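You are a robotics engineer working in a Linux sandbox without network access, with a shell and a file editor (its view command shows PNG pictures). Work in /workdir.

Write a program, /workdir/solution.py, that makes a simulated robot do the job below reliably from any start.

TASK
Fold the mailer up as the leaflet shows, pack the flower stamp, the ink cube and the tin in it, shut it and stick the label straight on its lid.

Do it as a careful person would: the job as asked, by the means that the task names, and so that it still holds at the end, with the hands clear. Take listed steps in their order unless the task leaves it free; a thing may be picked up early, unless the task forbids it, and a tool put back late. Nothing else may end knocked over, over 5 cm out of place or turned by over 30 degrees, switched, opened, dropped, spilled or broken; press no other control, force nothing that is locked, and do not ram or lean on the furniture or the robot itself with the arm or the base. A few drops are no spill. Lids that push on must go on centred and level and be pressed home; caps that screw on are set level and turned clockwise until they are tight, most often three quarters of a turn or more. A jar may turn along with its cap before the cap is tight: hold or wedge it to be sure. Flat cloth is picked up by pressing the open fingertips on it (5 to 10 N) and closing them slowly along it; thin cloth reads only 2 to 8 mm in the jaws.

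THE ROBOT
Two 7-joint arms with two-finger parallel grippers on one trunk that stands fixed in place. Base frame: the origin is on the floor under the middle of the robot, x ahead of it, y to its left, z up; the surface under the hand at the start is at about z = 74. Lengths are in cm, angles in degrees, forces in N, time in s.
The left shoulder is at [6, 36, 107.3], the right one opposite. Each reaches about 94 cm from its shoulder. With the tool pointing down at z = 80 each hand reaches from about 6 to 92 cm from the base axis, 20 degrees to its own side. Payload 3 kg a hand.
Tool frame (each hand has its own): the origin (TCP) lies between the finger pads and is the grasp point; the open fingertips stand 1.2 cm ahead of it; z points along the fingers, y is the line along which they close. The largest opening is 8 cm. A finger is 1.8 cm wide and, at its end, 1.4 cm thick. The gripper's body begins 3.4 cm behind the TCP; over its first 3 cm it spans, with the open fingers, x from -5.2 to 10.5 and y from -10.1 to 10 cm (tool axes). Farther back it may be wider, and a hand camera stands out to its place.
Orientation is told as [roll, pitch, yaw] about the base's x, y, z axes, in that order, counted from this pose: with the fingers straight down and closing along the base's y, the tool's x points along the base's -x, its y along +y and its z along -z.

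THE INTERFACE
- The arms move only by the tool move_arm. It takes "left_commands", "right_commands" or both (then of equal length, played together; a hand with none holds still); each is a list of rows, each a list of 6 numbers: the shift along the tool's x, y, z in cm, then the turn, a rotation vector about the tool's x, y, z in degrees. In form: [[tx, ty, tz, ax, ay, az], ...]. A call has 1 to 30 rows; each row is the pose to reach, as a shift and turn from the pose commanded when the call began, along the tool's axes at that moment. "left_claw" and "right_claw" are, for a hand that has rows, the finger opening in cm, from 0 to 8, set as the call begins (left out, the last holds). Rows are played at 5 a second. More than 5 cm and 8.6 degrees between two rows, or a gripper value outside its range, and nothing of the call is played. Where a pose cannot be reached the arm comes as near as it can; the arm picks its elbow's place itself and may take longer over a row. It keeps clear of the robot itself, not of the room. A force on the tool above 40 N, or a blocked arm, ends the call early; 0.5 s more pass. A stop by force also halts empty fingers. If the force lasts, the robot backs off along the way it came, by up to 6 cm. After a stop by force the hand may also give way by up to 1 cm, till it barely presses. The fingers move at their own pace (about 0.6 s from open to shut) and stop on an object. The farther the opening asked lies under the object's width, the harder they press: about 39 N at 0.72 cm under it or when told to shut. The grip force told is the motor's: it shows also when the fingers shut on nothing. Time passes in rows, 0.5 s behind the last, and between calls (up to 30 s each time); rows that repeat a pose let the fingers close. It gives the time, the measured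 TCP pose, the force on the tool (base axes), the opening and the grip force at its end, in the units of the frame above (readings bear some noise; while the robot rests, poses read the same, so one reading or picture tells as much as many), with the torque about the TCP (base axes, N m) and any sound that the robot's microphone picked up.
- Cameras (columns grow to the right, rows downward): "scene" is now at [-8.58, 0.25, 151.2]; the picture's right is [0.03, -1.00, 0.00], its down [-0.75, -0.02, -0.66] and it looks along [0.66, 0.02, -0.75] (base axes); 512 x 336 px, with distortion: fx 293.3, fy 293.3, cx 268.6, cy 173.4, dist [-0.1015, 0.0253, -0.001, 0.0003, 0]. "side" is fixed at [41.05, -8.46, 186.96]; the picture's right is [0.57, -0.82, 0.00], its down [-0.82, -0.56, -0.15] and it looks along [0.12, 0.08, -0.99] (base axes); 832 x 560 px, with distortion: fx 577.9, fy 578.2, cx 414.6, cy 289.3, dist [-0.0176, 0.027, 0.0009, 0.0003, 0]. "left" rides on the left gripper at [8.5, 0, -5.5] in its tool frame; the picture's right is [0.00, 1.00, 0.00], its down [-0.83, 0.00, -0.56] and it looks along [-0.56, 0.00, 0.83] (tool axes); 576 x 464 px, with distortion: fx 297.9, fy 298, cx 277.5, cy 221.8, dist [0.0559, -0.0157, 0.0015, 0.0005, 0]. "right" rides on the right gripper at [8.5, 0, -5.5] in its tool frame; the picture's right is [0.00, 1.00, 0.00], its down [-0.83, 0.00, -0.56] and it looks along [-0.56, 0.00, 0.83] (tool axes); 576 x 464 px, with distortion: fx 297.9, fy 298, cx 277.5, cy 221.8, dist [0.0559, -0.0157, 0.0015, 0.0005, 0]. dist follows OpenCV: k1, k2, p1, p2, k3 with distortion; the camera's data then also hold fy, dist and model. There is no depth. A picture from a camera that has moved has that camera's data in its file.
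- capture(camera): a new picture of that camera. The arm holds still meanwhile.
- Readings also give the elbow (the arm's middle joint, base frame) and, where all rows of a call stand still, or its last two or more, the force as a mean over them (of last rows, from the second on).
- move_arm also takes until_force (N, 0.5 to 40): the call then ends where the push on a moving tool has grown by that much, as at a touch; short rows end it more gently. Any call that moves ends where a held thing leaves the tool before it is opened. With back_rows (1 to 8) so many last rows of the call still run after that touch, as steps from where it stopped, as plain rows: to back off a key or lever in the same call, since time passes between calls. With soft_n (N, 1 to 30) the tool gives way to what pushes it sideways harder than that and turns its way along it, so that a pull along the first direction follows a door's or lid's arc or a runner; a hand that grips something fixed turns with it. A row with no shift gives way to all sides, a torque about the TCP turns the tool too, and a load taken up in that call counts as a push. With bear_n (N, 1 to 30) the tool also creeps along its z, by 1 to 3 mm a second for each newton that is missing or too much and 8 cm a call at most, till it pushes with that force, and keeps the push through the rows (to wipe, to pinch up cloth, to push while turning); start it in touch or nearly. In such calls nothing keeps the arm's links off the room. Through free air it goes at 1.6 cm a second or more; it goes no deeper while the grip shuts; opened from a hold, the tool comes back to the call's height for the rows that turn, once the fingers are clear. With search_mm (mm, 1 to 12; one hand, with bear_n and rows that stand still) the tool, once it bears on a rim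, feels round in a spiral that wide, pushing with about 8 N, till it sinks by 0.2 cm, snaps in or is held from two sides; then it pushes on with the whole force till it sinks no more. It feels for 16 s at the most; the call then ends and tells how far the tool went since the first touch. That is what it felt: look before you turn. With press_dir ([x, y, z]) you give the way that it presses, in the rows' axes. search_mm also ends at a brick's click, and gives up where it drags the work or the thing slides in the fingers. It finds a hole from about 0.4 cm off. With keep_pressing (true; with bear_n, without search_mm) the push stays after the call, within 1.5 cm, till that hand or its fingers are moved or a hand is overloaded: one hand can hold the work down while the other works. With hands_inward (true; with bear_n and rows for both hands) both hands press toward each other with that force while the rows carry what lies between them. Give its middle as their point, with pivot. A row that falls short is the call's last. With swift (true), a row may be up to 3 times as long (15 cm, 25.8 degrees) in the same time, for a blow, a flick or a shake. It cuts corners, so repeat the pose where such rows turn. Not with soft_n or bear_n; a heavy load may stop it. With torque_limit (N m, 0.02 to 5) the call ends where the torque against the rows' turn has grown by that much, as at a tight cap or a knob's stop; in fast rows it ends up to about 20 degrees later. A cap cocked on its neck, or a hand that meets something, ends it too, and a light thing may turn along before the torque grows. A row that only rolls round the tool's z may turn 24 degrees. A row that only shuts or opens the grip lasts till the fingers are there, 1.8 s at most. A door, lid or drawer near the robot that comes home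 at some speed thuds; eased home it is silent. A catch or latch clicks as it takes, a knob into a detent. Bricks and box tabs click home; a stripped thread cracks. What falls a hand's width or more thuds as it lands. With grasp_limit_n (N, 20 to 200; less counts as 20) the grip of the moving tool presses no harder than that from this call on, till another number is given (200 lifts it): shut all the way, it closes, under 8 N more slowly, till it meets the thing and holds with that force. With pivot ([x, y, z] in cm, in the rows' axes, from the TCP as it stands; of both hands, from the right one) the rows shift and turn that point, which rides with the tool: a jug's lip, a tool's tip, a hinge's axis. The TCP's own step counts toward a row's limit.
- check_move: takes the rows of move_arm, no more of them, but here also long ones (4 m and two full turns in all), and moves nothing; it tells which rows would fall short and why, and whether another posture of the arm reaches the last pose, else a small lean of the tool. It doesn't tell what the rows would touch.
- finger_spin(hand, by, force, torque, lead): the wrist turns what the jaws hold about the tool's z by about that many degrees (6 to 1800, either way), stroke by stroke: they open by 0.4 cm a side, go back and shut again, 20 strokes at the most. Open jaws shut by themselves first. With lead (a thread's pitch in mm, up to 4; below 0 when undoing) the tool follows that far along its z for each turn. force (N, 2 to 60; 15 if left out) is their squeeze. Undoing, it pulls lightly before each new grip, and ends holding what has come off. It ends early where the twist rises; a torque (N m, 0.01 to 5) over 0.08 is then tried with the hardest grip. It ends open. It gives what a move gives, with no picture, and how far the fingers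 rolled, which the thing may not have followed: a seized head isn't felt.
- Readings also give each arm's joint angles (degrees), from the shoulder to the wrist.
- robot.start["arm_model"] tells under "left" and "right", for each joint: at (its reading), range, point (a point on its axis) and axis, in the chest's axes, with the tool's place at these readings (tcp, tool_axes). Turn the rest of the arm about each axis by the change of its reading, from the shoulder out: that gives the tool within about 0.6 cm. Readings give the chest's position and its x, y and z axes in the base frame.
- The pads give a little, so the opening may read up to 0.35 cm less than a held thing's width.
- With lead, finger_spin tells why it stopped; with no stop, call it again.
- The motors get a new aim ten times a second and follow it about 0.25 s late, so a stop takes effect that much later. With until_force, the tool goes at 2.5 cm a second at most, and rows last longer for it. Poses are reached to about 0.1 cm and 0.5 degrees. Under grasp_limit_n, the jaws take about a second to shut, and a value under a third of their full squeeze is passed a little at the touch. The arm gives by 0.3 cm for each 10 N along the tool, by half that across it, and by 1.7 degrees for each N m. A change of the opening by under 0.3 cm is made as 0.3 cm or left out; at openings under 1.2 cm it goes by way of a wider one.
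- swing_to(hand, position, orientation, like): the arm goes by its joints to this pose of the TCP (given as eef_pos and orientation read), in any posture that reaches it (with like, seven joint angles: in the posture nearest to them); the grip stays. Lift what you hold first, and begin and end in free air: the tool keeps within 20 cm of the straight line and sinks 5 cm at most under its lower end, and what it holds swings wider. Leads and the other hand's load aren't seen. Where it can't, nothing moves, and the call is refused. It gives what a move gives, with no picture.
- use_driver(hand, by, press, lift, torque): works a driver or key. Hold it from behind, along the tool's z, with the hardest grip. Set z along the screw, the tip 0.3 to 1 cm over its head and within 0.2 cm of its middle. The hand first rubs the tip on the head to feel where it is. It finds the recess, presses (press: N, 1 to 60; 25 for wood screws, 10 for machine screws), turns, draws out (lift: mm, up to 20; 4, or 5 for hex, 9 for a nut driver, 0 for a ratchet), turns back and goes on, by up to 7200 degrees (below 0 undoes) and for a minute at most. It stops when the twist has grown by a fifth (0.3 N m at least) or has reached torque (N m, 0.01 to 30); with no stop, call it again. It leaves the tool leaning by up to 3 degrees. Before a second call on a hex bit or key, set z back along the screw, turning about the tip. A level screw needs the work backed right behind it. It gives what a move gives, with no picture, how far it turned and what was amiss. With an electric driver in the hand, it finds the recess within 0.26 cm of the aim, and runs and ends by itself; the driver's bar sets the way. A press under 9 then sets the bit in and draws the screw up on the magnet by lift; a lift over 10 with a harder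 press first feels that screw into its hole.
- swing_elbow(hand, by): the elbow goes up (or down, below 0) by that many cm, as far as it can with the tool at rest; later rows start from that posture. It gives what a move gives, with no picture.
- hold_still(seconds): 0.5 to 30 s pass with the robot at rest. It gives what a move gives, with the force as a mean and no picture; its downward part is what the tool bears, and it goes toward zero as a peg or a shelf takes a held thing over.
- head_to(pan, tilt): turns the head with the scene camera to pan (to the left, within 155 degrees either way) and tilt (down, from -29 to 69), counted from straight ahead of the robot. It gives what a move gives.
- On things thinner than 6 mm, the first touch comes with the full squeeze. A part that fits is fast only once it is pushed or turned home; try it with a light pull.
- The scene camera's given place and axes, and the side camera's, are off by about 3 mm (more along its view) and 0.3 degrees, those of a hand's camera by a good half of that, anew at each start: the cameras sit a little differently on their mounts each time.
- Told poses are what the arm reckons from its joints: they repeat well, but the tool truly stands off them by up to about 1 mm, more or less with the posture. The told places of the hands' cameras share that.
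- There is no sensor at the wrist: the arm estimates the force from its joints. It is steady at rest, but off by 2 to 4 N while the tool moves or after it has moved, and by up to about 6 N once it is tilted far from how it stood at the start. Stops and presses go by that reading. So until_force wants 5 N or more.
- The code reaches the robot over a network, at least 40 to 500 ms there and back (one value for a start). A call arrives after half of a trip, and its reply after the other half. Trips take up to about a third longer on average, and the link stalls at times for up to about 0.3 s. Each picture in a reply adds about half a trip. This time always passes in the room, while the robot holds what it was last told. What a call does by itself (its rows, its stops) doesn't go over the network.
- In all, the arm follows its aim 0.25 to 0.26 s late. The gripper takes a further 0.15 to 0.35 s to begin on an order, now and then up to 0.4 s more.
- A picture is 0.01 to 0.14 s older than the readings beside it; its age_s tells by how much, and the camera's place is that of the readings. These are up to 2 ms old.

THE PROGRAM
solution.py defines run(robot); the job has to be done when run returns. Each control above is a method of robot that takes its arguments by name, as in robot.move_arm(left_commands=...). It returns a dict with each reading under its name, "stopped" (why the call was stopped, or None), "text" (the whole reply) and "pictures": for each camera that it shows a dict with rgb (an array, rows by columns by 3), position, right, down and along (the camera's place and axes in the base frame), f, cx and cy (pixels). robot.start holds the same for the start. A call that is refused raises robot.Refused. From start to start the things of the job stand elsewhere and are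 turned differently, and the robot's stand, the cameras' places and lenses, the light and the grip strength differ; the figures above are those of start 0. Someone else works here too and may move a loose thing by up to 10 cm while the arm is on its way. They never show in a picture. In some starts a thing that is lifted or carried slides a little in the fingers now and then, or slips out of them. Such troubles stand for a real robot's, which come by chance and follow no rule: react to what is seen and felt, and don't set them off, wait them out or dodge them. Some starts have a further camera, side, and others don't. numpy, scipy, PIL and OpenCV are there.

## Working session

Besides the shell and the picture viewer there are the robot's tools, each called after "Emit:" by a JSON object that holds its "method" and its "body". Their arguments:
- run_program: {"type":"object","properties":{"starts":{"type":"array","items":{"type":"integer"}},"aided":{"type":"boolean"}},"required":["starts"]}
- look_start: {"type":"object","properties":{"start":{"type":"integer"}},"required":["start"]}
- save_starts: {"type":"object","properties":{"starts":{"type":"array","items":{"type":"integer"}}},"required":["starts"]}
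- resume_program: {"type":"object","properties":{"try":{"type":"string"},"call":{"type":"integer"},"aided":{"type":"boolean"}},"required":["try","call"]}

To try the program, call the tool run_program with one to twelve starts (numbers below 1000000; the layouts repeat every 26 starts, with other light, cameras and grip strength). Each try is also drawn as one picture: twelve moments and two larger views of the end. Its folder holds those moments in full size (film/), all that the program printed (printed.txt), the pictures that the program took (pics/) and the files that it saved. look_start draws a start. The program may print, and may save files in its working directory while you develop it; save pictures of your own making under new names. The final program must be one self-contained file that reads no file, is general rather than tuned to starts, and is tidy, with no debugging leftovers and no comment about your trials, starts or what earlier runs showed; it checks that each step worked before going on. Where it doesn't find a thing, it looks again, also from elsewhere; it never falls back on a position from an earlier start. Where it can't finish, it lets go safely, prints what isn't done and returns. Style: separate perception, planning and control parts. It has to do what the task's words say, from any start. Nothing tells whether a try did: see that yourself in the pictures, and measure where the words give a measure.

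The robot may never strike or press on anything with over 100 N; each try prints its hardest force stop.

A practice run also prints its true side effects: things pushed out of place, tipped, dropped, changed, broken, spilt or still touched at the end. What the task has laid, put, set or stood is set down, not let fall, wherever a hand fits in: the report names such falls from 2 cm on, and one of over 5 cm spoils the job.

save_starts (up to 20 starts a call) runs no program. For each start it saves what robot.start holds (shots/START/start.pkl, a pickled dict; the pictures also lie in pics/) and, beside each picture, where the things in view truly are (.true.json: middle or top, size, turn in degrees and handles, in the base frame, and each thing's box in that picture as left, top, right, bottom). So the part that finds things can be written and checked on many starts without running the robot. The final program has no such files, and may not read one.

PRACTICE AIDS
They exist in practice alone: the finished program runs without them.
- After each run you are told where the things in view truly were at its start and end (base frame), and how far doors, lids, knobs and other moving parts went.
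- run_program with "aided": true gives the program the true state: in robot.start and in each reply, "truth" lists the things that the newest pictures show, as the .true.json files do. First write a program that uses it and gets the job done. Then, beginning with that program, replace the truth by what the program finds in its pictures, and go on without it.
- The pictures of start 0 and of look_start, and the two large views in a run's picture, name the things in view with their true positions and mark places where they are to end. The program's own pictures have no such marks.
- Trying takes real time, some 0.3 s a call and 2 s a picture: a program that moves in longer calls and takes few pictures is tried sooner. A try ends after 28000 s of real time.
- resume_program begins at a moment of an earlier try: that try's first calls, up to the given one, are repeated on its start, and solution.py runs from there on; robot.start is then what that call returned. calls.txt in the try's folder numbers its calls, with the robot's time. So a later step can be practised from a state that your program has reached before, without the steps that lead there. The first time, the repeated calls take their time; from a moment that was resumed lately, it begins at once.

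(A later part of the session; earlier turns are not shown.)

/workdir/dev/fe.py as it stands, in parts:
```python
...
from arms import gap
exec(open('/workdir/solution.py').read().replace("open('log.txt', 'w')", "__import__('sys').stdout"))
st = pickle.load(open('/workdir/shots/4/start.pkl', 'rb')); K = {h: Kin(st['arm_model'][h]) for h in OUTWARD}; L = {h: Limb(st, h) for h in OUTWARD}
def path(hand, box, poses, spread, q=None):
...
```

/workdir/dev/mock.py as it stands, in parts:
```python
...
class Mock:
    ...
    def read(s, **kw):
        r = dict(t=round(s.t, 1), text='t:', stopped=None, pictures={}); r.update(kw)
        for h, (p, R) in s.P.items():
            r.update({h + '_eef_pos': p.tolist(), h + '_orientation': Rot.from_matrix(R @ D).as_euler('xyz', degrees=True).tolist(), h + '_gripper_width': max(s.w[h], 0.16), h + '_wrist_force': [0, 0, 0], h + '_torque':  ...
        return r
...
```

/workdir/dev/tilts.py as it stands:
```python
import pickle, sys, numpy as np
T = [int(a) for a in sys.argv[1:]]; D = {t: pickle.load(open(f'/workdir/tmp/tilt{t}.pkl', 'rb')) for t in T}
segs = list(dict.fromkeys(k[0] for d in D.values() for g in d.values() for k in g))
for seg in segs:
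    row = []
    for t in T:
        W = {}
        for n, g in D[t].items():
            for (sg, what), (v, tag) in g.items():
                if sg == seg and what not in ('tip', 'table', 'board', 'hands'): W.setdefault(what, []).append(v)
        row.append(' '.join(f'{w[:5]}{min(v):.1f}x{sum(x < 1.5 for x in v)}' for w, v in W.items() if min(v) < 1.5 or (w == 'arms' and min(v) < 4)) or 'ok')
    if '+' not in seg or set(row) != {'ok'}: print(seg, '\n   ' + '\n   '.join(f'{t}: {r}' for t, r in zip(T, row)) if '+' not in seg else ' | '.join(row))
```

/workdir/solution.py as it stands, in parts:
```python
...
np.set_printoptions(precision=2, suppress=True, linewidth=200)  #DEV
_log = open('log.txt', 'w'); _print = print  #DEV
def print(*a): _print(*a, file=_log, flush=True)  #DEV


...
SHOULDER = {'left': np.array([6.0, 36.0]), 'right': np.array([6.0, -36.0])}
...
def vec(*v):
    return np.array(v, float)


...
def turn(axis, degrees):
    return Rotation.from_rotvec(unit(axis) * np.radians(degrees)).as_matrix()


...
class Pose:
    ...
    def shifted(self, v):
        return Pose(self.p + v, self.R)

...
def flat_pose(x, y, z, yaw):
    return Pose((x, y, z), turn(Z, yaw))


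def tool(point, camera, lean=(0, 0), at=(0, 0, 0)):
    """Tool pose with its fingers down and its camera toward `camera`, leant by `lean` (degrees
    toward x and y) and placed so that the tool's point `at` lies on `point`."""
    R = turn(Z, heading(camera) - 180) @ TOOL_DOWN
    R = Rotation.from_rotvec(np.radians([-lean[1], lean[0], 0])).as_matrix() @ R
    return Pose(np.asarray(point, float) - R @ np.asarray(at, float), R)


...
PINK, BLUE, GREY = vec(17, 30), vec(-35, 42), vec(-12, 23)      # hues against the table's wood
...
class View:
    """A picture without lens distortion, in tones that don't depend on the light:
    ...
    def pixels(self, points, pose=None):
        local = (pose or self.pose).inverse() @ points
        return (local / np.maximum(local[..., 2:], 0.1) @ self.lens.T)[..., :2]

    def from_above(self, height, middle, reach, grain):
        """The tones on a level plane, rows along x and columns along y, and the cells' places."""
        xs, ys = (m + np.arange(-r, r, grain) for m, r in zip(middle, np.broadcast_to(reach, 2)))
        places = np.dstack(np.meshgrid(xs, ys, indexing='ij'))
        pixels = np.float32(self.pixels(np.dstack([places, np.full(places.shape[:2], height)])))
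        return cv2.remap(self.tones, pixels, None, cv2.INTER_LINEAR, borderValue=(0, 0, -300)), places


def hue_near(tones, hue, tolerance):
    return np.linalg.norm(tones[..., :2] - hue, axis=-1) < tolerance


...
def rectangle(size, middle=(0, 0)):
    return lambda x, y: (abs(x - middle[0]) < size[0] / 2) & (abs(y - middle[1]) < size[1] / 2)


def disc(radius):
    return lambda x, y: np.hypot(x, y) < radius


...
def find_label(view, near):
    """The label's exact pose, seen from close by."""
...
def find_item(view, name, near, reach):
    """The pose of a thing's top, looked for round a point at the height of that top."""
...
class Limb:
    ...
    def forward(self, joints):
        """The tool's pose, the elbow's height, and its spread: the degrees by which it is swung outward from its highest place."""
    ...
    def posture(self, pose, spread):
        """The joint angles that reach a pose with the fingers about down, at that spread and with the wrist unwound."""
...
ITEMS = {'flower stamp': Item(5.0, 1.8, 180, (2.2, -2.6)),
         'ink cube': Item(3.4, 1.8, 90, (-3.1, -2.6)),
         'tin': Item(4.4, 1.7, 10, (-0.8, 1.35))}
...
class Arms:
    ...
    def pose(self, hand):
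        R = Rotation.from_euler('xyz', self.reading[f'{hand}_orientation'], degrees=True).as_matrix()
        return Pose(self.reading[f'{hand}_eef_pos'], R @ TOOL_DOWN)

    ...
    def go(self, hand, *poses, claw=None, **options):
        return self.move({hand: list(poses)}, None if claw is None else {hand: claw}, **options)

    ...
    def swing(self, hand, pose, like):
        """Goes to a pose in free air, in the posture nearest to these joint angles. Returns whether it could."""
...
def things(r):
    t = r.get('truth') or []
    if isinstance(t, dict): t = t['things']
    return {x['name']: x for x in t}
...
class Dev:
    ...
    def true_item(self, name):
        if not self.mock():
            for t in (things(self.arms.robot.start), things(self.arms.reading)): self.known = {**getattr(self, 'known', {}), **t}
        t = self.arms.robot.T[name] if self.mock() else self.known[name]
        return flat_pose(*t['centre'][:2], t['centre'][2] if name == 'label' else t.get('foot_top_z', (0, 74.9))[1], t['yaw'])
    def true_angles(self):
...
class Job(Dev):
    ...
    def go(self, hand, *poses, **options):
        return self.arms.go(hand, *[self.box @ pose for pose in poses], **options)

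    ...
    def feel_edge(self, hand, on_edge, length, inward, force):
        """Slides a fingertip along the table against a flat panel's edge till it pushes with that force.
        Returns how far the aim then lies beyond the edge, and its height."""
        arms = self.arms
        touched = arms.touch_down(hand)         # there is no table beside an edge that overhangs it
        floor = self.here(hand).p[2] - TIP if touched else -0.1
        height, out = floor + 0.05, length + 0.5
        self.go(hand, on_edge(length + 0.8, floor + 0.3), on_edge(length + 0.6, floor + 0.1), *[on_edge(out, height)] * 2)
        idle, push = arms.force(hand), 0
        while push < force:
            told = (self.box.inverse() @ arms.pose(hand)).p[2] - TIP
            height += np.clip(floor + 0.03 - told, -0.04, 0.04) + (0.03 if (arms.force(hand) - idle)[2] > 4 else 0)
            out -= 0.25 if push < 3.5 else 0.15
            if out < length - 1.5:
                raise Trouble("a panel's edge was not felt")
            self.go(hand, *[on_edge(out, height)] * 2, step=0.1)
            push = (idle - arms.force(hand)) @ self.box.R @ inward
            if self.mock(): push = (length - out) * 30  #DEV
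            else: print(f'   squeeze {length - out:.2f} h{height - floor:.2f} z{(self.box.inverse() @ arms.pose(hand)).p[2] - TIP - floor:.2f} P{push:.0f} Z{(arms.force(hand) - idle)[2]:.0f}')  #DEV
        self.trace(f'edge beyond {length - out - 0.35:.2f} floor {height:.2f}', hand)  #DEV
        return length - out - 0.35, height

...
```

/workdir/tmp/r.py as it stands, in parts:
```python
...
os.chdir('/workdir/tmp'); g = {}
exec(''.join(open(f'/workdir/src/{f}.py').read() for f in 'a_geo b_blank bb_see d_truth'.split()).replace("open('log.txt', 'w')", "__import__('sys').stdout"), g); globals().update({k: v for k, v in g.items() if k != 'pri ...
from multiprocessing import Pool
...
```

```bash
cd /workdir; for t in 30 45 60; do cp tmp/seg$t.pkl tmp/tilt$t.pkl; done; python3 dev/tilts.py 30 45 60
```

```text
lift_front.w.l 
   30: FOLD0.1x2 wind-0.2x10 speed-6.7x4 j41.2x2 j30.1x1
   45: FOLD-0.8x3 wind-0.3x6 speed-3.9x2
   60: FOLD-0.8x3
lift_front.h.r 
   30: flip-1.9x1 wind-1.1x2
   45: wind0.7x1
   60: ok
take_front0.r 
   30: wind0.8x12 speed-4.6x16 feede-0.3x1 j71.1x1
   45: FOLD1.1x2 wind1.4x2 speed1.4x1 feede-0.3x1 j70.0x1
   60: FOLD0.9x3 feede-0.3x1 j70.0x1
take_front18.r 
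   30: flip0.9x10 FOLD0.5x6 wind-0.3x6 speed-1.2x8
   45: flip0.9x2 FOLD-0.5x10 wind-0.7x23 speed1.0x1
   60: FOLD-0.5x11
crease_back.l 
   30: speed-1.7x8 j70.0x1
   45: ok
   60: ok
hold_flap.l 
   30: wind-0.0x26 speed0.5x3
   45: wind1.4x3
   60: ok
overfold_front.r 
   30: flip1.1x1 FOLD0.5x4 wind-0.6x26 speed-10.2x24 j31.0x2
   45: FOLD-0.3x6 wind-0.4x23 speed-3.0x6
   60: FOLD-0.5x8 wind1.5x1
overfold_back.r 
   30: speed1.4x1
   45: ok
   60: ok
hold_flap.r 
   30: wind-0.5x26 speed-0.2x7 feede0.3x1
   45: wind1.3x7 feede0.3x1
   60: feede0.3x1
crease_ears.l 
   30: flip-0.3x23 FOLD0.8x2 wind-0.4x6 speed0.2x15
   45: flip-0.9x18 FOLD0.0x7 wind-1.3x26
   60: FOLD-0.3x9
crease_ears.front.l 
   30: flip1.4x1 FOLD-0.3x9 wind-0.5x4 speed-4.3x7 j40.4x2
   45: flip1.4x1 FOLD-0.3x9 wind-0.5x4 speed-4.3x7 j40.4x2
   60: flip1.4x1 FOLD-0.3x9 wind-0.5x4 speed-4.3x7 j40.4x2
right_walls.l 
   30: FOLD-0.5x5 wind0.6x7 speed-1.9x4
   45: FOLD0.4x6 wind0.8x25 speed-4.6x24
   60: FOLD-0.8x10
lift_flap.l 
   30: wind0.9x17 speed-2.3x14
   45: FOLD1.5x1
   60: FOLD1.4x1
roll_side.l 
   30: flip1.0x5 wind-0.7x10 SWING0.0x5
   45: FOLD1.2x3 wind0.3x24
   60: FOLD1.2x3 wind1.5x1
slide_box.l 
   30: wind1.1x6 speed-4.4x19
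   45: FOLD0.4x2
   60: FOLD0.3x4
hold_wall.l 
   30: flip-2.6x24 FOLD-0.0x6 wind-1.9x5 speed-1.0x2
   45: flip-3.6x4 FOLD-0.9x11 wind-2.2x26 speed-2.4x17 reach-9.5x4 j60.1x4 j50.4x1
   60: FOLD-0.8x11
crease_ears.r 
   30: flip-1.8x25 wind-0.5x12 speed-4.7x13
   45: flip0.6x19 wind-0.8x26
   60: wind1.4x3
crease_ears.front.r 
   30: speed1.5x1 j70.3x1
   45: speed1.5x1 j70.3x1
   60: speed1.5x1 j70.3x1
lift_flap.r 
   30: wind1.1x18 speed0.3x10 feede0.8x1
   45: feede0.8x1
   60: feede0.8x1
roll_side.r 
   30: flip-2.7x4 FOLD1.3x1 wind-1.9x13
   45: wind0.2x26 j70.1x1
   60: ok
locate.l 
   30: FOLD-0.7x6 wind0.4x25 speed-4.4x20
   45: FOLD-0.7x9 wind0.7x13 speed-3.7x4
   60: FOLD-0.7x9 wind1.4x1 j20.0x1
sweep_wing.r 
   30: feede1.3x1
   45: feede1.3x1
   60: feede1.3x1
hold_wall.r 
   30: flip-3.6x26 wind-2.2x26 speed-3.9x11 reach-10.6x10 j60.0x11 j51.1x2 j70.0x1
   45: flip-3.6x24 wind-2.2x26 speed-4.1x26 reach-13.0x24 j60.0x24 j50.0x10
   60: wind1.4x15
sweep_wing.l 
   30: ok
   45: ok
   60: ok
tuck_in.l 
   30: FOLD-3.0x14 wind0.1x16 speed-6.4x21 j40.4x3 feede1.1x14
   45: FOLD-3.0x16 wind0.1x15 speed-5.5x12 j40.4x3 feede1.1x14
   60: FOLD-3.0x16 wind0.1x14 speed-5.5x10 j40.4x3 feede1.1x14
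see_label.r 
   30: FOLD-1.0x12 wind0.5x12 speed0.2x7 j40.8x1 feede1.1x12 j50.0x1
   45: FOLD-1.0x12 wind0.5x12 speed0.2x7 j40.8x1 feede1.1x12 j50.0x1
   60: FOLD-1.0x12 wind0.5x12 speed0.2x7 j40.8x1 feede1.1x12 j50.0x1
lay_label.l 
   30: ok
   45: ok
   60: ok
lay_label.l+see_label.r arms2.8x0 | arms3.4x0 | ok
lift_front.w.r 
   30: flip0.8x1 FOLD1.3x2 wind-0.7x14 speed-3.9x4 feede0.3x1 j30.6x1
   45: flip1.1x1 FOLD0.3x2 wind-0.6x10 speed-4.0x2 feede0.3x1 j70.0x1
   60: FOLD0.3x2 feede0.3x1
lift_front.h.l 
   30: wind1.3x1
   45: wind0.7x1
   60: ok
lay_label.r 
   30: ok
   45: ok
   60: ok
tuck_in.l+lay_label.r arms3.3x0 | ok | ok
slide_box.r 
   30: wind1.5x2 speed-4.1x10
   45: ok
   60: ok
```

```bash
cd /workdir; cat > dev/x1.py <<'E'
def X1(job):
    arms = job.arms; hand = 'left'; limb = arms.limbs[hand]
    arms.go('right', tool((50, -50, 110), -Y))
    for spread in (45, 60, 72):
      for az, z, lean in ((-40, 80, 0), (-40, 88, 0), (-10, 88, 0), (-45, 84, 25)):
        d = turn(Z, az) @ X
        P = lambda r: tool((*(SHOULDER[hand] + r * d[:2]), z), (-1, 0.5, 0), (0, lean))
        r0 = 40 + lean * 0.25
        if not arms.swing(hand, P(r0).shifted(8 * Z), limb.posture(P(r0).shifted(8 * Z), spread)): continue
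        arms.go(hand, P(r0)); last = None
        for r in np.arange(r0 - 1, 20, -1):
            try: arms.go(hand, P(r))
            except Trouble: print(spread, az, z, lean, 'short', r, np.int32(last)); break
            q = np.array(arms.reading[hand + '_joint angles'])
            if last is not None and (abs(q - last).max() > 10 or abs(limb.forward(q)[2] - limb.forward(last)[2]) > 4): print(spread, az, z, lean, 'jump', r, last.round(1), np.int32(q)); break
            last = q
        arms.go(hand, P(r0))
E
./build '!X1(job)'; cat dev/x1.py >> solution.py
```

```text
(no output)
```

Emit:
{"method": "run_program", "body": {"starts": [0], "aided": true}}

```text
start 0: the program ran to its end; ended at 207 s after 152 calls; force stops 0; side effects: none; picture: runs/069_start0/film.png
truly, at the start (base frame, cm): mailer middle [57.5, -1.6, 74.1], turned -125.0 degrees; flower stamp middle [47.2, 45.4, 75.8], turned 29.0 degrees; mailer inside top [57.8, -1.8, 74.2], turned -125.0 degrees; ink cube middle [50.6, 37.9, 75.8], turned 19.0 degrees; tin middle [54.1, 30.3, 75.7], turned 25.0 degrees; label middle [63.3, -33.8, 81.5], turned -69.0 degrees; mailer right outer wall middle [50.8, -11.2, 74.1], turned to -0.0 degrees (shut 90.0, open 0.0); mailer right back ear middle [58.5, -15.6, 74.1], turned to 0.0 degrees (shut 90.0, open 0.0); mailer right wall top middle [48.9, -13.9, 74.1], turned to 0.0 degrees (shut 90.0, open 0.0); mailer right inner wall middle [47.1, -16.6, 74.1], turned to 0.0 degrees (shut 90.0, open 0.0); mailer back wall middle [64.9, -6.7, 74.1], turned to -0.0 degrees (shut 90.0, open 0.0); mailer right front ear middle [44.0, -5.6, 74.1], turned to -0.0 degrees (shut 90.0, open 0.0); mailer right lid wing middle [66.5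, -20.1, 74.1], turned to 0.0 degrees (shut 90.0, open 0.0); project board middle [50.6, 37.9, 74.4], turned 25.0 degrees; mailer front wall middle [50.2, 3.5, 74.1], turned to 0.0 degrees (shut 90.0, open 0.0); mailer lid middle [72.1, -11.7, 74.1], turned to 0.0 degrees (shut 90.0, open 0.0)
truly, at the end (base frame, cm): mailer middle [57.5, -1.6, 74.1], turned -125.0 degrees; flower stamp middle [47.2, 45.4, 75.8], turned 29.0 degrees; mailer inside top [57.8, -1.8, 74.2], turned -125.0 degrees; ink cube middle [50.6, 37.9, 75.8], turned 19.0 degrees; tin middle [54.1, 30.3, 75.7], turned 25.0 degrees; label middle [63.3, -33.8, 81.5], turned -69.0 degrees; mailer right front ear middle [44.0, -5.6, 74.1], turned to -0.0 degrees (shut 90.0, open 0.0); mailer front wall middle [50.2, 3.5, 74.1], turned to 0.0 degrees (shut 90.0, open 0.0); mailer right outer wall middle [50.8, -11.2, 74.1], turned to -0.0 degrees (shut 90.0, open 0.0); mailer left front ear middle [56.5, 12.4, 74.1], turned to -0.0 degrees (shut 90.0, open 0.0); mailer right wall top middle [48.9, -13.9, 74.1], turned to 0.0 degrees (shut 90.0, open 0.0); mailer right inner wall middle [47.1, -16.6, 74.1], turned to 0.0 degrees (shut 90.0, open 0.0); mailer left outer wall middle [64.2, 8.0, 74.1], turned to -0.0 degrees (shut 90.0, open 0.0); mailer right back ear middle [58.5, -15.6, 74.1], turned to 0.0 degrees (shut 90.0, open 0.0); mailer back wall middle [64.9, -6.7, 74.1], turned to -0.0 degrees (shut 90.0, open 0.0); mailer left wall top middle [66.1, 10.8, 74.1], turned to 0.0 degrees (shut 90.0, open 0.0)
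truly, parts that move: mailer right outer wall turns from 90 (shut) to 0 (open) degrees: -0 at the start, -0 to -0 on the way, -0 at the end; mailer right back ear turns from 90 (shut) to 0 (open) degrees: 0 at the start, 0 to 0 on the way, 0 at the end; mailer right wall top turns from 90 (shut) to 0 (open) degrees: 0 at the start, 0 to 0 on the way, 0 at the end; mailer right inner wall turns from 90 (shut) to 0 (open) degrees: 0 at the start, 0 to 0 on the way, 0 at the end; mailer back wall turns from 90 (shut) to 0 (open) degrees: -0 at the start, -0 to -0 on the way, -0 at the end; mailer right front ear turns from 90 (shut) to 0 (open) degrees: -0 at the start, -0 to -0 on the way, -0 at the end; mailer right lid wing turns from 90 (shut) to 0 (open) degrees: 0 at the start, 0 to 0 on the way, 0 at the end; mailer front wall turns from 90 (shut) to 0 (open) degrees: 0 at the start, 0 to 0 on the way, 0 at the end
```

```bash
cd /workdir; grep -v swung runs/069_start0/log.txt | cut -c1-200
```

```text
== !X1(job) call 0
45 -40 80 0 jump 31.0 [-53.8  37.7  73.4 161.  -81.   36.6  67.8] [-21   9  48 167 -45   9  45]
45 -40 88 0 jump 32.0 [-75.2  41.2 101.7 163.4 -62.1  47.3  55.3] [-80  37 106 165 -58  43  52]
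45 -10 88 0 jump 32.0 [-104.9   42.2  101.2  163.5  -63.3   47.9   26.6] [-109   37  105  165  -59   43   23]
   >> 75.0 c56 ["stopped in row 1 (left hand): the arm was blocked (arm near the robot's body); "]
   >> 76.1 c57 ["stopped in row 1 (left hand): the arm was blocked (arm near the robot's body); "]
   >> 77.2 c58 ["stopped in row 1 (left hand): the arm was blocked (arm near the robot's body); "]
45 -45 84 25 short 27.25 [ -61   24   64  166 -114   -3   89]
60 -40 80 0 jump 31.0 [-59.9  54.1  76.5 160.7 -88.9  52.2  69.5] [-19   8  47 167 -44   9  44]
60 -40 88 0 jump 33.0 [-69.4  55.9  95.8 160.5 -72.1  59.9  61.4] [-69  76  93 161 -82  78  65]
60 -10 88 0 jump 33.0 [-99.4  56.5  95.8 160.6 -72.5  60.4  31.5] [-98  78  93 161 -83  80  35]
60 -45 84 25 jump 34.25 [-64.4  51.1  71.7 162.  -95.   22.5  67.4] [-54  31  65 163 -90   2  69]
72 -40 80 0 jump 31.0 [-63.5  66.2  77.3 160.8 -93.9  63.4  68.6] [-20   9  47 167 -47   9  46]
72 -40 88 0 jump 33.0 [-67.6  71.   93.9 159.7 -79.5  73.6  64.5] [-68  78  93 161 -82  80  65]
72 -10 88 0 jump 33.0 [-97.8  68.9  94.1 159.9 -78.7  71.7  34.5] [-99  76  93 161 -82  78  35]
72 -45 84 25 jump 35.25 [-67.9  65.4  73.5 161.  -98.2  36.5  65.8] [-67  58  72 162 -97  29  67]
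== end call 152
```

```bash
cd /workdir; ls runs/067_start61/*.pkl | tail -15 | tr '\n' ' '; python3 dev/show.py tmp/a.png 1 0 0 576 464 runs/067_start61/v21_left.pkl runs/067_start61/v22_left.pkl; cat src/bb_see.py
```

```text
runs/067_start61/v18_scene.pkl runs/067_start61/v19_scene.pkl runs/067_start61/v20_scene.pkl runs/067_start61/v21_left.pkl runs/067_start61/v22_left.pkl runs/067_start61/v23_left.pkl runs/067_start61/v24_left.pkl runs/067_start61/v25_left.pkl runs/067_start61/v26_left.pkl runs/067_start61/v27_left.pkl runs/067_start61/v28_left.pkl runs/067_start61/v29_left.pkl runs/067_start61/v30_left.pkl runs/067_start61/v31_left.pkl runs/067_start61/v32_left.pkl 

# ---------------------------------------------------------------------------
# Perception
# ---------------------------------------------------------------------------

TABLE = 74.0
BOARD_TOP = TABLE + 0.9
LABEL_HEIGHT = TABLE + 7.5
BOARD_SIZE, FEEDER_SIZE, LABEL_SIZE, STAMP_SIZE = (10.0, 25.0), (12.0, 11.8), (5.6, 8.0), (5.0, 3.2)
FEEDER_BEHIND = 4.25        # from the label's middle to the feeder's
Fit = namedtuple('Fit', 'box angles mismatch')
GOOD_FIT, POOR_FIT = 0.15, 0.25
PINK, BLUE, GREY = vec(17, 30), vec(-35, 42), vec(-12, 23)      # hues against the table's wood


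def ramp(values, low, high):
    return np.clip((values - low) / (high - low), 0, 1)


class View:
    """A picture without lens distortion, in tones that don't depend on the light:
    redness, blueness and brightness, each in per cent over the table's wood."""

    def __init__(self, picture, correction=Pose()):
        left, _, right = np.linalg.svd(np.column_stack([picture['right'], picture['down'], picture['along']]))
        self.pose = Pose(picture['position'], left @ right) @ correction
        self.lens = np.array([[picture['f'], 0, picture['cx']], [0, picture.get('fy', picture['f']), picture['cy']], [0, 0, 1.0]])
        rgb = cv2.undistort(np.float32(picture['rgb']), self.lens, np.float64(picture.get('dist', np.zeros(5))))
        self.rgb = rgb  #DEV
        red, green, blue = np.moveaxis(100 * np.log(cv2.GaussianBlur(rgb, (0, 0), 0.6) + 4), -1, 0)
        self.tones = np.dstack([red - green, blue - green, green])
        table = self.from_above(TABLE, (58, 0), (30, 70), 0.5)[0].reshape(-1, 3)
        wood = table[(table[:, 0] - table[:, 1] > 20) & (table[:, 0] + table[:, 1] < 5) & (table[:, 2] > 400)]
        if len(wood) < 50:
            raise Trouble('the table is not in view')
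        self.tones -= np.median(wood, axis=0)

    def pixels(self, points, pose=None):
        local = (pose or self.pose).inverse() @ points
        return (local / np.maximum(local[..., 2:], 0.1) @ self.lens.T)[..., :2]

    def from_above(self, height, middle, reach, grain):
        """The tones on a level plane, rows along x and columns along y, and the cells' places."""
        xs, ys = (m + np.arange(-r, r, grain) for m, r in zip(middle, np.broadcast_to(reach, 2)))
        places = np.dstack(np.meshgrid(xs, ys, indexing='ij'))
        pixels = np.float32(self.pixels(np.dstack([places, np.full(places.shape[:2], height)])))
        return cv2.remap(self.tones, pixels, None, cv2.INTER_LINEAR, borderValue=(0, 0, -300)), places


def hue_near(tones, hue, tolerance):
    return np.linalg.norm(tones[..., :2] - hue, axis=-1) < tolerance


def card_and_wood(tones):
    """How far each tone is card rather than wood, and whether it is one of the two at all."""
    share = tones[..., :2] @ PINK / (PINK @ PINK)
    astray = tones[..., :2] @ unit((-PINK[1], PINK[0]))
    known = (astray < 11) & (astray > -18) & (tones[..., 2] > -150)
    return np.float32(ramp(share, 0.2, 0.8)), cv2.erode(np.float32(known), np.ones((3, 3)))


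def largest_patch(mask):
    count, labels, stats, _ = cv2.connectedComponentsWithStats(np.uint8(mask))
    return labels == 1 + stats[1:, cv2.CC_STAT_AREA].argmax() if count > 1 else np.zeros_like(mask, bool)


def rectangle(size, middle=(0, 0)):
    return lambda x, y: (abs(x - middle[0]) < size[0] / 2) & (abs(y - middle[1]) < size[1] / 2)


def disc(radius):
    return lambda x, y: np.hypot(x, y) < radius


def best_match(feature, places, inside, around, reach, yaws):
    """Where, and turned how, the feature stands out most within one shape against a larger one.
    Returns the contrast, the place and the yaw."""
    grain = places[1, 0, 0] - places[0, 0, 0]
    ticks = np.arange(-round(reach / grain), round(reach / grain) + 1) * grain
    cells = np.dstack(np.meshgrid(ticks, ticks, indexing='ij'))
    found = []
    for yaw in yaws:
        local = np.moveaxis(cells @ turn(Z, yaw)[:2, :2], -1, 0)
        core, rim = inside(*local), around(*local) & ~inside(*local)
        contrast = cv2.filter2D(np.float32(feature), -1, np.float32(core / core.sum() - rim / rim.sum()),
                                borderType=cv2.BORDER_REPLICATE)
        found.append((contrast.max(), places[np.unravel_index(contrast.argmax(), contrast.shape)], yaw))
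    return max(found, key=lambda match: match[0])


def find_table_span(scene):
    """The x of the table's front edge, and that of the leaflet's foot."""
    tones, places = scene.from_above(TABLE, (62, 0), (47, 40), 0.5)
    xs, (card, known) = places[:, 0, 0], card_and_wood(tones)
    top = np.mean((known > 0) & (tones[..., 2] > -30 - 20 * card), axis=1)
    edge = xs[np.argmax(cv2.blur(top, (1, 9)).ravel() > 0.55)]
    paper = cv2.erode(np.uint8(hue_near(tones, GREY, 10) & (tones[..., 2] > -15)), np.ones((3, 3)))
    wide = (paper.sum(axis=1) > 20) & (xs > edge + 42)
    return edge, xs[np.argmax(wide)] - 1.5 if wide.any() else xs[-1]


def find_board(scene):
    tones, places = scene.from_above(BOARD_TOP, (57, 25), (35, 45), 0.4)
    contrast, place, yaw = best_match(hue_near(tones, BLUE, 14), places, rectangle(BOARD_SIZE),
                                      rectangle(np.add(BOARD_SIZE, 4)), 17, range(0, 180, 4))
    return flat_pose(*place, BOARD_TOP, yaw) if contrast > 0.3 else None


def find_fed_label(scene):
    """The label on its dark feeder, its y pointing away from its free end."""
    tones, places = scene.from_above(LABEL_HEIGHT, (57, -35), 33, 0.3)
    contrast, place, yaw = best_match(np.clip(tones[..., 2], -60, 40), places, rectangle(LABEL_SIZE),
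                                      rectangle((10, 10), (0, FEEDER_BEHIND)), 11, range(-150, -29, 4))
    return flat_pose(*place, LABEL_HEIGHT, yaw) if contrast > 50 else None


def find_label(view, near):
    """The label's exact pose, seen from close by."""
    tones, places = view.from_above(near.p[2], near.p[:2], 8, 0.05)
    paper = cv2.morphologyEx(np.uint8(hue_near(tones, GREY, 13) & (tones[..., 2] > 0)), cv2.MORPH_CLOSE, np.ones((9, 9)))
    contrast, place, yaw = best_match(paper, places, rectangle(LABEL_SIZE), rectangle(np.add(LABEL_SIZE, 1)), 6,
                                      near.yaw + np.arange(-12, 12.1, 0.5))
    return flat_pose(*place, near.p[2], yaw) if contrast > 0.6 else None


def find_item(view, name, near, reach):
    """The pose of a thing's top, looked for round a point at the height of that top."""
    tones, places = view.from_above(near[2], near[:2], reach, 0.1)
    red, blue, bright = np.moveaxis(tones, -1, 0)
    lit = bright > -130
    if name == 'tin':
        match = best_match(hue_near(tones, GREY, 13) & (bright > -15), places, disc(1.7), disc(2.8), 3, [0])
    elif name == 'ink cube':
        match = best_match((blue > 56) & (red > -10) & lit, places, rectangle((3.4, 3.4)), rectangle((4.4, 4.4)), 3.3, range(0, 90, 2))
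    else:
        match = best_match((red > 36) & (blue > 0) & (blue < 60) & lit, places, disc(1.1), disc(1.6), 2, [0])
    contrast, place, yaw = match
    if contrast < 0.4:
        return None
    if name == 'flower stamp':
        yaw = max(range(0, 180, 2), key=lambda yaw: edge_strength(view, flat_pose(*place, near[2], yaw), STAMP_SIZE))
    return flat_pose(*place, near[2], yaw)


def edge_strength(view, pose, size):
    """How sharply the tones change across the outline of a level rectangle."""
    ticks, half = np.linspace(-0.8, 0.8, 12), np.divide(size, 2)
    rings = [[(sign * (half[0] + out), t * half[1], 0) for sign in (1, -1) for t in ticks]
             + [(t * half[0], sign * (half[1] + out), 0) for sign in (1, -1) for t in ticks] for out in (-0.2, 0.2)]
    inner, outer = cv2.remap(view.tones, np.float32(view.pixels(pose @ rings)), None, cv2.INTER_LINEAR)
    return np.sqrt(np.linalg.norm(inner - outer, axis=1)).mean()


def find_flat_blank(scene):
    """The pose of the flat blank."""
    tones, places = scene.from_above(TABLE, (58, 0), (36, 50), 0.5)
    card, known = card_and_wood(tones)
    outlines = [np.float32(outline) for _, _, _, outline in PANELS.values()]

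    def blank(x, y):
        sheet = np.zeros((130, 130), np.uint8)
        for outline in outlines:
            cv2.fillPoly(sheet, [np.int32(outline * 2 + 65.5)], 1)
        return cv2.remap(sheet, np.float32(x * 2 + 65), np.float32(y * 2 + 65), cv2.INTER_NEAREST) > 0

    contrast, place, yaw = best_match(card * known, places, blank, rectangle((48, 48), (0, 8.5)), 40, range(-180, 180, 5))
    return fit_mailer([scene], flat_pose(*place, TABLE, yaw), {}).box if contrast > 0.5 else None


class Outline:
    """Compares the card seen in a view with the outline that the mailer would have."""

    def __init__(self, view, box):
        self.view = view
        corners = view.pixels(box @ [(x, y, z) for x in (-26, 26) for y in (-17, 34) for z in (0, 22)])
        size = view.tones.shape[1::-1]
        self.first, last = (np.clip(bound, 0, size).astype(int) for bound in (corners.min(axis=0), corners.max(axis=0)))
        self.card, self.known = card_and_wood(view.tones[self.first[1]:last[1], self.first[0]:last[0]])
        self.pixel = np.linalg.norm(view.pose.p - box.p) / view.lens[0, 0]

    def drawn(self, outlines, camera=None):
        sheet = np.zeros(np.multiply(self.card.shape, 3), np.uint8)
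        for outline in outlines:
            corners = (self.view.pixels(outline, camera) - self.first) * 3 + 1
            cv2.fillPoly(sheet, [np.int32(np.clip(corners, -9000, 9000) * 16)], 255, shift=4)
        return np.float32(cv2.resize(sheet, self.card.shape[::-1], interpolation=cv2.INTER_AREA)) / 255

    def misfit(self, outlines, blur, camera=None):
        """Drawn less seen, smoothed over `blur` cm."""
        misfit = cv2.GaussianBlur((self.drawn(outlines, camera) - self.card) * self.known, (0, 0), max(blur / self.pixel, 0.8))
        return misfit * self.pixel

    def mismatch(self, outlines):
        """The share of the card, drawn or seen close by, that is not both."""
        drawn = self.drawn(outlines)
        near = self.known * (cv2.distanceTransform(np.uint8(drawn < 0.5), cv2.DIST_L2, 3) * self.pixel < 3)
        return np.sum(abs(drawn - self.card) * near) / max(np.sum(np.maximum(drawn, self.card) * near), 1)


def descend(misfit, nudges, spreads, blurs):
    """Least squares from coarse to fine. `spreads` tell how far each value is likely to be from zero."""
    values = np.zeros(len(nudges))
    for blur in blurs:
        for _ in range(5):
            now = misfit(values, blur)
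            slopes = np.array([(misfit(values + nudge, blur) - misfit(values - nudge, blur)) / (2 * nudge.sum())
                               for nudge in np.diag(nudges)])
            weights = np.diag((0.3 / np.asarray(spreads)) ** 2)
            change = -np.linalg.solve(slopes @ slopes.T + weights, slopes @ now + weights @ values)
            values += change
            if np.all(abs(change) < 0.15 * np.asarray(nudges)):
                break
    return values


def mailer_outlines(box, angles):
    return [box @ outline for outline in panel_outlines(angles).values()]


def fit_mailer(views, box, angles, free=(), blurs=(1.5, 0.6, 0.15)):
    """Refines the mailer's pose and the `free` ones of its folds by its outline. Also gives the mismatch that is left."""
    sights = [Outline(view, box) for view in views]

    def state(values):
        folds = {name: angles.get(name, 0) + value for name, value in zip(free, values[3:])}
        return box @ flat_pose(*values[:2], 0, values[2]), {**angles, **folds}

    def misfit(values, blur):
        outlines = mailer_outlines(*state(values))
        return np.concatenate([sight.misfit(outlines, blur).ravel() for sight in sights])

    box, angles = state(descend(misfit, [0.15, 0.15, 0.5] + [2.0] * len(free), [3, 3, 10] + [25] * len(free), blurs))
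    return Fit(box, angles, max(sight.mismatch(mailer_outlines(box, angles)) for sight in sights))


def search_mailer(view, box, angles):
    """The place round `box` at which the mailer's outline fits best, roughly."""
    sight, ticks = Outline(view, box), np.arange(-12, 12.1, 2)
    places = [box @ flat_pose(x, y, 0, yaw) for x in ticks for y in ticks for yaw in (-15, 0, 15)]
    return min(places, key=lambda place: np.sum(sight.misfit(mailer_outlines(place, angles), 0.8) ** 2))


def track_mailer(views, box, angles, free, guesses):
    """The best fit from any of the guesses at the folds, the first being the likeliest. It searches round `box` if none is good."""
    fits = [fit_mailer(views, box, {**angles, **guess}, free) for guess in guesses]
    if min(fit.mismatch for fit in fits) > GOOD_FIT:
        fits += [fit_mailer(views, search_mailer(views[0], box, fit.angles), fit.angles, free) for fit in fits]
    print('   mismatch', [round(float(fit.mismatch), 3) for fit in fits])  #DEV
    return min(fits, key=lambda fit: fit.mismatch + 0.004 * (fit is not fits[0]))


def fit_camera(view, box):
    """The correction of a camera's pose that makes it see the flat blank at `box`."""
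    sight, outlines = Outline(view, box), mailer_outlines(box, {})

    def correction(values):
        return Pose(values[:3], Rotation.from_rotvec(values[3:], degrees=True).as_matrix())

    def misfit(values, blur):
        return 3 * sight.misfit(outlines, blur, view.pose @ correction(values)).ravel()

    return correction(descend(misfit, [0.15, 0.15, 0.6, 0.1, 0.1, 0.5], [0.3, 0.3, 0.5, 0.3, 0.3, 0.3], (0.8, 0.15)))
```

View /workdir/tmp/a.png

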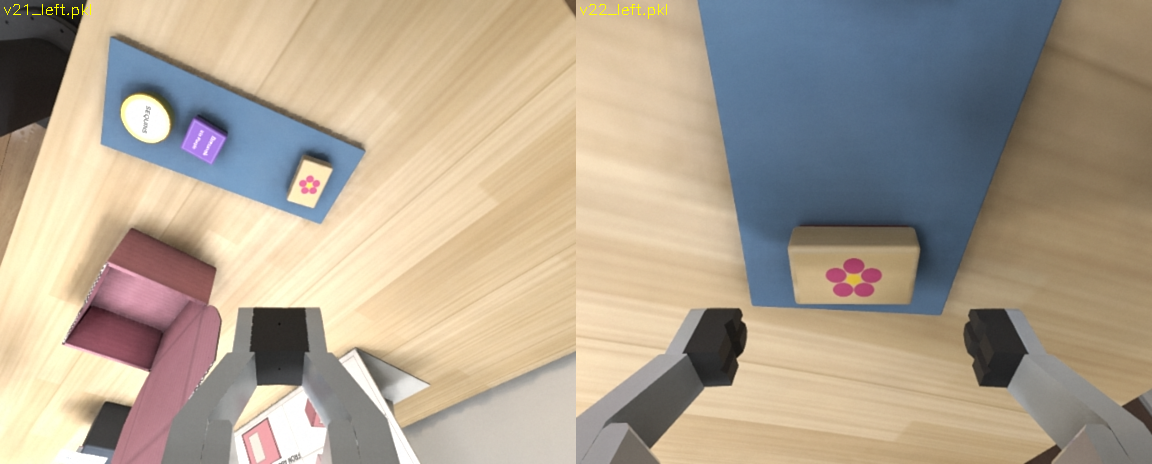

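```bash
cd /workdir; ./build all; cat > tmp/t2.py <<'E'
import os, pickle, glob; os.chdir('/workdir/tmp')
exec(open('/workdir/solution.py').read().replace("open('log.txt', 'w')", "__import__('sys').stdout"))
for f in ['067_start61/v21_left','067_start61/v22_left']:
    d = pickle.load(open(f'/workdir/runs/{f}.pkl','rb')); v = View(d['pic']); t = things(d)['flower stamp']
    near = vec(*t['centre'][:2], 76.7)
    tones, places = v.from_above(76.7, near[:2], 2, 0.1)
    red, blue, bright = np.moveaxis(tones, -1, 0)
    m = red > 30
    print(f, np.percentile(red[m],[10,50,90]), np.percentile(blue[m],[10,50,90]), np.percentile(bright[m],[10,50,90]), m.sum(), find_item(v,'flower stamp',near,13))
E
python3 tmp/t2.py
```

```text
067_start61/v21_left [34.21 46.63 57.49] [28.24 38.52 49.51] [-60.87 -50.54 -36.35] 210 <__main__.Pose object at 0x7f105f5780b0>
067_start61/v22_left [40.91 69.24 74.94] [29.14 57.35 62.66] [-93.53 -82.07 -53.01] 261 None
```

```bash
cd /workdir; cat > dev/tones.py <<'E'
import os, pickle, glob; os.chdir('/workdir/tmp')
exec(open('/workdir/solution.py').read().replace("open('log.txt', 'w')", "__import__('sys').stdout"))
R = {}
for f in sorted(glob.glob('/workdir/runs/0[56]*/v*_left.pkl')):
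    d = pickle.load(open(f,'rb')); T = things(d)
    if d.get('angles', {}).get('right outer', 0) < 80 or 'project board' not in T: continue
    try: v = View(d['pic'])
    except Trouble: print('no table', f); continue
    for name in ITEMS:
        t = T.get(name)
        if not t or t['centre'][2] < 75.5 or t['centre'][2] > 76: continue
        near = vec(*t['centre'][:2], t['foot_top_z'][1]); px = v.pixels(near); dist = np.linalg.norm(v.pose.p - near)
        if not (40 < px[0] < 536 and 40 < px[1] < 300) or dist > 42: continue
        tones, places = v.from_above(near[2], near[:2], 1.1, 0.1); tones = tones.reshape(-1, 3)
        if name == 'flower stamp': tones = tones[tones[:, 0] > np.percentile(tones[:, 0], 60)]
        it = find_item(v, name, near, 13)
        R.setdefault((name, dist < 20), []).append([*np.median(tones, 0), np.median(tones[:, 1] - tones[:, 0]), 9 if it is None else np.linalg.norm(it.p - near)])
        if it is None: print('MISS', f, name, dist)
for k, a in sorted(R.items()): a = np.array(a); print(k, len(a), 'min', a.min(0), 'med', np.median(a, 0), 'max', a.max(0))
E
python3 dev/tones.py
```

```text
MISS /workdir/runs/062_start39/v21_left.pkl flower stamp 8.611858103800824
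MISS /workdir/runs/067_start61/v22_left.pkl flower stamp 12.037699115694828
MISS /workdir/runs/067_start61/v24_left.pkl flower stamp 12.049539410284526
MISS /workdir/runs/067_start61/v26_left.pkl flower stamp 12.05141070580536
MISS /workdir/runs/067_start61/v28_left.pkl flower stamp 12.140663079090862
MISS /workdir/runs/067_start61/v30_left.pkl flower stamp 12.081427895741458
MISS /workdir/runs/067_start61/v32_left.pkl flower stamp 12.055874086933716
('flower stamp', np.False_) 27 min [ 46.19  38.16 -66.7  -14.34   0.1 ] med [ 54.83  40.74 -59.2  -11.56   0.22] max [ 62.24  48.71 -49.14  -7.47   0.32]
('flower stamp', np.True_) 21 min [  63.26   52.77 -121.61  -17.68    0.1 ] med [ 70.74  58.26 -88.41 -12.86   0.32] max [ 77.34  60.96 -67.74 -10.56   9.  ]
('ink cube', np.False_) 28 min [ 12.9   70.8  -57.05  57.25   0.1 ] med [ 14.73  76.5  -49.24  62.49   0.28] max [ 16.3   79.95 -40.09  65.79   0.54]
('ink cube', np.True_) 16 min [  16.93   80.73 -117.06   61.43    0.  ] med [ 18.83  83.34 -83.06  63.67   0.38] max [ 24.37  86.79 -71.6   66.71   0.67]
('tin', np.False_) 29 min [-12.08  16.55  14.24  27.16   0.1 ] med [-11.38  18.46  28.26  29.83   0.22] max [-10.69  19.81  40.52  31.28   0.57]
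('tin', np.True_) 14 min [-11.55  14.62  -9.75  24.94   0.1 ] med [-10.57  16.18   7.75  26.49   0.28] max [-9.85 18.49 32.36 29.99  0.57]
```

```bash
cd /workdir; cat > dev/sub.py <<'E'
def sub(f,a,b):
    f='/workdir/src/'+f+'.py'; t=open(f).read(); assert t.count(a)==1,(f,a,t.count(a)); open(f,'w').write(t.replace(a,b))
E
python3 - <<'E'
import sys; sys.path.insert(0,'dev'); from sub import sub
sub('bb_see','''    lit = bright > -130
    if name == 'tin':
        match = best_match(hue_near(tones, GREY, 13) & (bright > -15), places, disc(1.7), disc(2.8), 3, [0])
    elif name == 'ink cube':
        match = best_match((blue > 56) & (red > -10) & lit, places, rectangle((3.4, 3.4)), rectangle((4.4, 4.4)), 3.3, range(0, 90, 2))
    else:
        match = best_match((red > 36) & (blue > 0) & (blue < 60) & lit, places, disc(1.1), disc(1.6), 2, [0])
''','''    if name == 'tin':
        white = hue_near(tones, GREY, 15) & (bright > -45)
        match = best_match(white, places, disc(1.7), disc(2.8), 3, [0])
    elif name == 'ink cube':
        purple = (blue > 54) & (blue > red + 35) & (red > -10) & (bright > -180)
        match = best_match(purple, places, rectangle((3.4, 3.4)), rectangle((4.4, 4.4)), 3.3, range(0, 90, 2))
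    else:
        petals = (red > 33) & (blue > 0) & (blue < red + 20) & (bright > -180)
        match = best_match(petals, places, disc(1.1), disc(1.6), 2, [0])
''')
E
./build all; python3 dev/tones.py; cat > dev/contr.py <<'E'
import os, pickle, glob, sys; os.chdir('/workdir/tmp')
exec(open('/workdir/solution.py').read().replace("open('log.txt', 'w')", "__import__('sys').stdout"))
bm = best_match; last = []
def best_match(*a): r = bm(*a); last.append(r[0]); return r
R = {}
for f in sorted(glob.glob('/workdir/runs/0[56]*/v*.pkl')):
    if 'scene' in f: continue
    d = pickle.load(open(f,'rb')); T = things(d)
    if d.get('angles', {}).get('right outer', 0) < 80: continue
    try: v = View(d['pic'])
    except Trouble: continue
    for name in (*ITEMS, 'label'):
        t = T.get(name)
        if not t or t['centre'][2] < 75.5: continue
        near = vec(*t['centre'][:2], t['centre'][2] if name == 'label' else t['foot_top_z'][1]); px = v.pixels(near); dist = np.linalg.norm(v.pose.p - near)
        if not (40 < px[0] < 536 and 40 < px[1] < 300) or dist > (30 if name == 'label' else 42) or t['tilt'] > 10: continue
        if name == 'label':
            it = find_label(v, flat_pose(*near, t['yaw'])); tones = v.from_above(near[2], near[:2], 2, 0.1)[0].reshape(-1, 3); print(f[14:], f'{last[-1]:.2f}', np.percentile(tones, 75, axis=0), f'{dist:.0f}', it and (it.p - near))
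        else: it = find_item(v, name, near, 13)
        R.setdefault((name, dist < 20), []).append(last[-1])
for k, a in sorted(R.items()): print(k, np.sort(a)[:6], np.median(a))
E
python3 dev/contr.py | tail -42
```

```text
('flower stamp', np.False_) 27 min [ 46.19  38.16 -66.7  -14.34   0.1 ] med [ 54.83  40.74 -59.2  -11.56   0.22] max [ 62.24  48.71 -49.14  -7.47   0.32]
('flower stamp', np.True_) 21 min [  63.26   52.77 -121.61  -17.68    0.1 ] med [ 70.74  58.26 -88.41 -12.86   0.22] max [ 77.34  60.96 -67.74 -10.56   0.42]
('ink cube', np.False_) 28 min [ 12.9   70.8  -57.05  57.25   0.1 ] med [ 14.73  76.5  -49.24  62.49   0.32] max [ 16.3   79.95 -40.09  65.79   0.51]
('ink cube', np.True_) 16 min [  16.93   80.73 -117.06   61.43    0.  ] med [ 18.83  83.34 -83.06  63.67   0.5 ] max [ 24.37  86.79 -71.6   66.71   0.85]
('tin', np.False_) 29 min [-12.08  16.55  14.24  27.16   0.1 ] med [-11.38  18.46  28.26  29.83   0.22] max [-10.69  19.81  40.52  31.28   0.57]
('tin', np.True_) 14 min [-11.55  14.62  -9.75  24.94   0.1 ] med [-10.57  16.18   7.75  26.49   0.28] max [-9.85 18.49 32.36 29.99  0.57]
058_start0/v17_right.pkl 0.84 [-13.17  24.12  39.26] 20 [ 0.05 -0.15  0.  ]
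058_start0/v18_right.pkl 0.58 [-14.04  25.56  55.28] 14 None
058_start0/v19_right.pkl 0.52 [-13.46  24.88  55.28] 12 None
058_start0/v20_right.pkl 0.51 [-13.51  25.13  61.13] 12 None
058_start0/v26_right.pkl 0.45 [-4.49 21.92 26.44] 13 None
058_start0/v28_right.pkl 0.00 [ -9.49  17.54 -61.09] 15 None
060_start0/v02_right.pkl 0.83 [-13.39  24.36  37.6 ] 20 [-0.   -0.15  0.  ]
060_start0/v03_right.pkl 0.82 [-14.    26.57  58.61] 12 [-0.1  0.2  0. ]
060_start0/v05_right.pkl 0.46 [-3.51 23.8  24.79] 13 None
060_start0/v06_right.pkl 0.00 [ -9.45  18.35 -42.74] 15 None
061_start0/v02_right.pkl 0.82 [-13.43  24.63  38.89] 20 [-0.   -0.15  0.  ]
061_start0/v03_right.pkl 0.83 [-13.96  26.56  57.98] 12 [-0.15  0.2   0.  ]
061_start0/v05_right.pkl 0.46 [-2.74 24.11 24.67] 13 None
061_start0/v06_right.pkl 0.00 [ -9.07  17.84 -51.48] 15 None
061_start0/v07_left.pkl 0.91 [-12.77  23.08  25.8 ] 21 [-0.25 -0.    0.  ]
062_start48/v35_right.pkl 0.96 [-11.61  21.82  36.66] 20 [ 0.3  -0.15  0.  ]
062_start48/v36_right.pkl 0.70 [-11.51  21.08  41.5 ] 12 [-0.6   0.15  0.  ]
062_start48/v38_right.pkl 0.35 [ 9.84 23.37 19.33] 12 None
062_start48/v39_right.pkl 0.00 [-10.5   20.17 -52.98] 15 None
062_start50/v35_right.pkl 0.92 [-13.    25.11  40.66] 20 [-0.   -0.15  0.  ]
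062_start50/v36_left.pkl 0.80 [-12.86  25.41  42.55] 12 [-0.2   0.35  0.  ]
062_start50/v38_left.pkl 0.38 [19.1  26.87 29.41] 12 None
062_start50/v39_left.pkl 0.00 [ -9.22  16.15 -48.75] 15 None
065_start64/v40_right.pkl 0.90 [-13.31  24.08  37.81] 20 [-0.2 -0.   0. ]
065_start64/v43_left.pkl 0.97 [-12.26  23.66  29.35] 19 [-0.1 -0.   0. ]
065_start68/v43_right.pkl 0.95 [-13.34  23.65  30.3 ] 20 [-0.1  -0.35  0.  ]
065_start68/v46_right.pkl 0.96 [-12.86  23.52  30.06] 19 [-0.2  -0.05  0.  ]
067_start56/v41_right.pkl 0.91 [-12.47  23.48  36.28] 20 [ 0.05 -0.15  0.  ]
067_start56/v44_left.pkl 0.95 [-12.27  21.43  22.87] 19 [-0.05  0.15  0.  ]
067_start76/v42_right.pkl 0.86 [-13.29  24.89  39.34] 20 [-0.05 -0.15  0.  ]
067_start76/v45_right.pkl 0.90 [-12.5   23.    25.74] 19 [-0.05 -0.05  0.  ]
('flower stamp', np.False_) [0.5  0.52 0.55 0.55 0.57 0.57] 0.60589814
('flower stamp', np.True_) [0.5  0.6  0.61 0.61 0.63 0.63] 0.6476127
('ink cube', np.False_) [0.73 0.75 0.75 0.76 0.76 0.77] 0.82720697
('ink cube', np.True_) [0.57 0.67 0.7  0.7  0.71 0.71] 0.74181557
('label', np.False_) [0.82 0.83 0.84 0.86 0.9  0.91] 0.90499985
('label', np.True_) [0.   0.   0.   0.   0.   0.35] 0.5130488
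('tin', np.False_) [0.71 0.72 0.72 0.72 0.72 0.77] 0.79349965
('tin', np.True_) [0.77 0.82 0.82 0.83 0.84 0.86] 0.87941766
```

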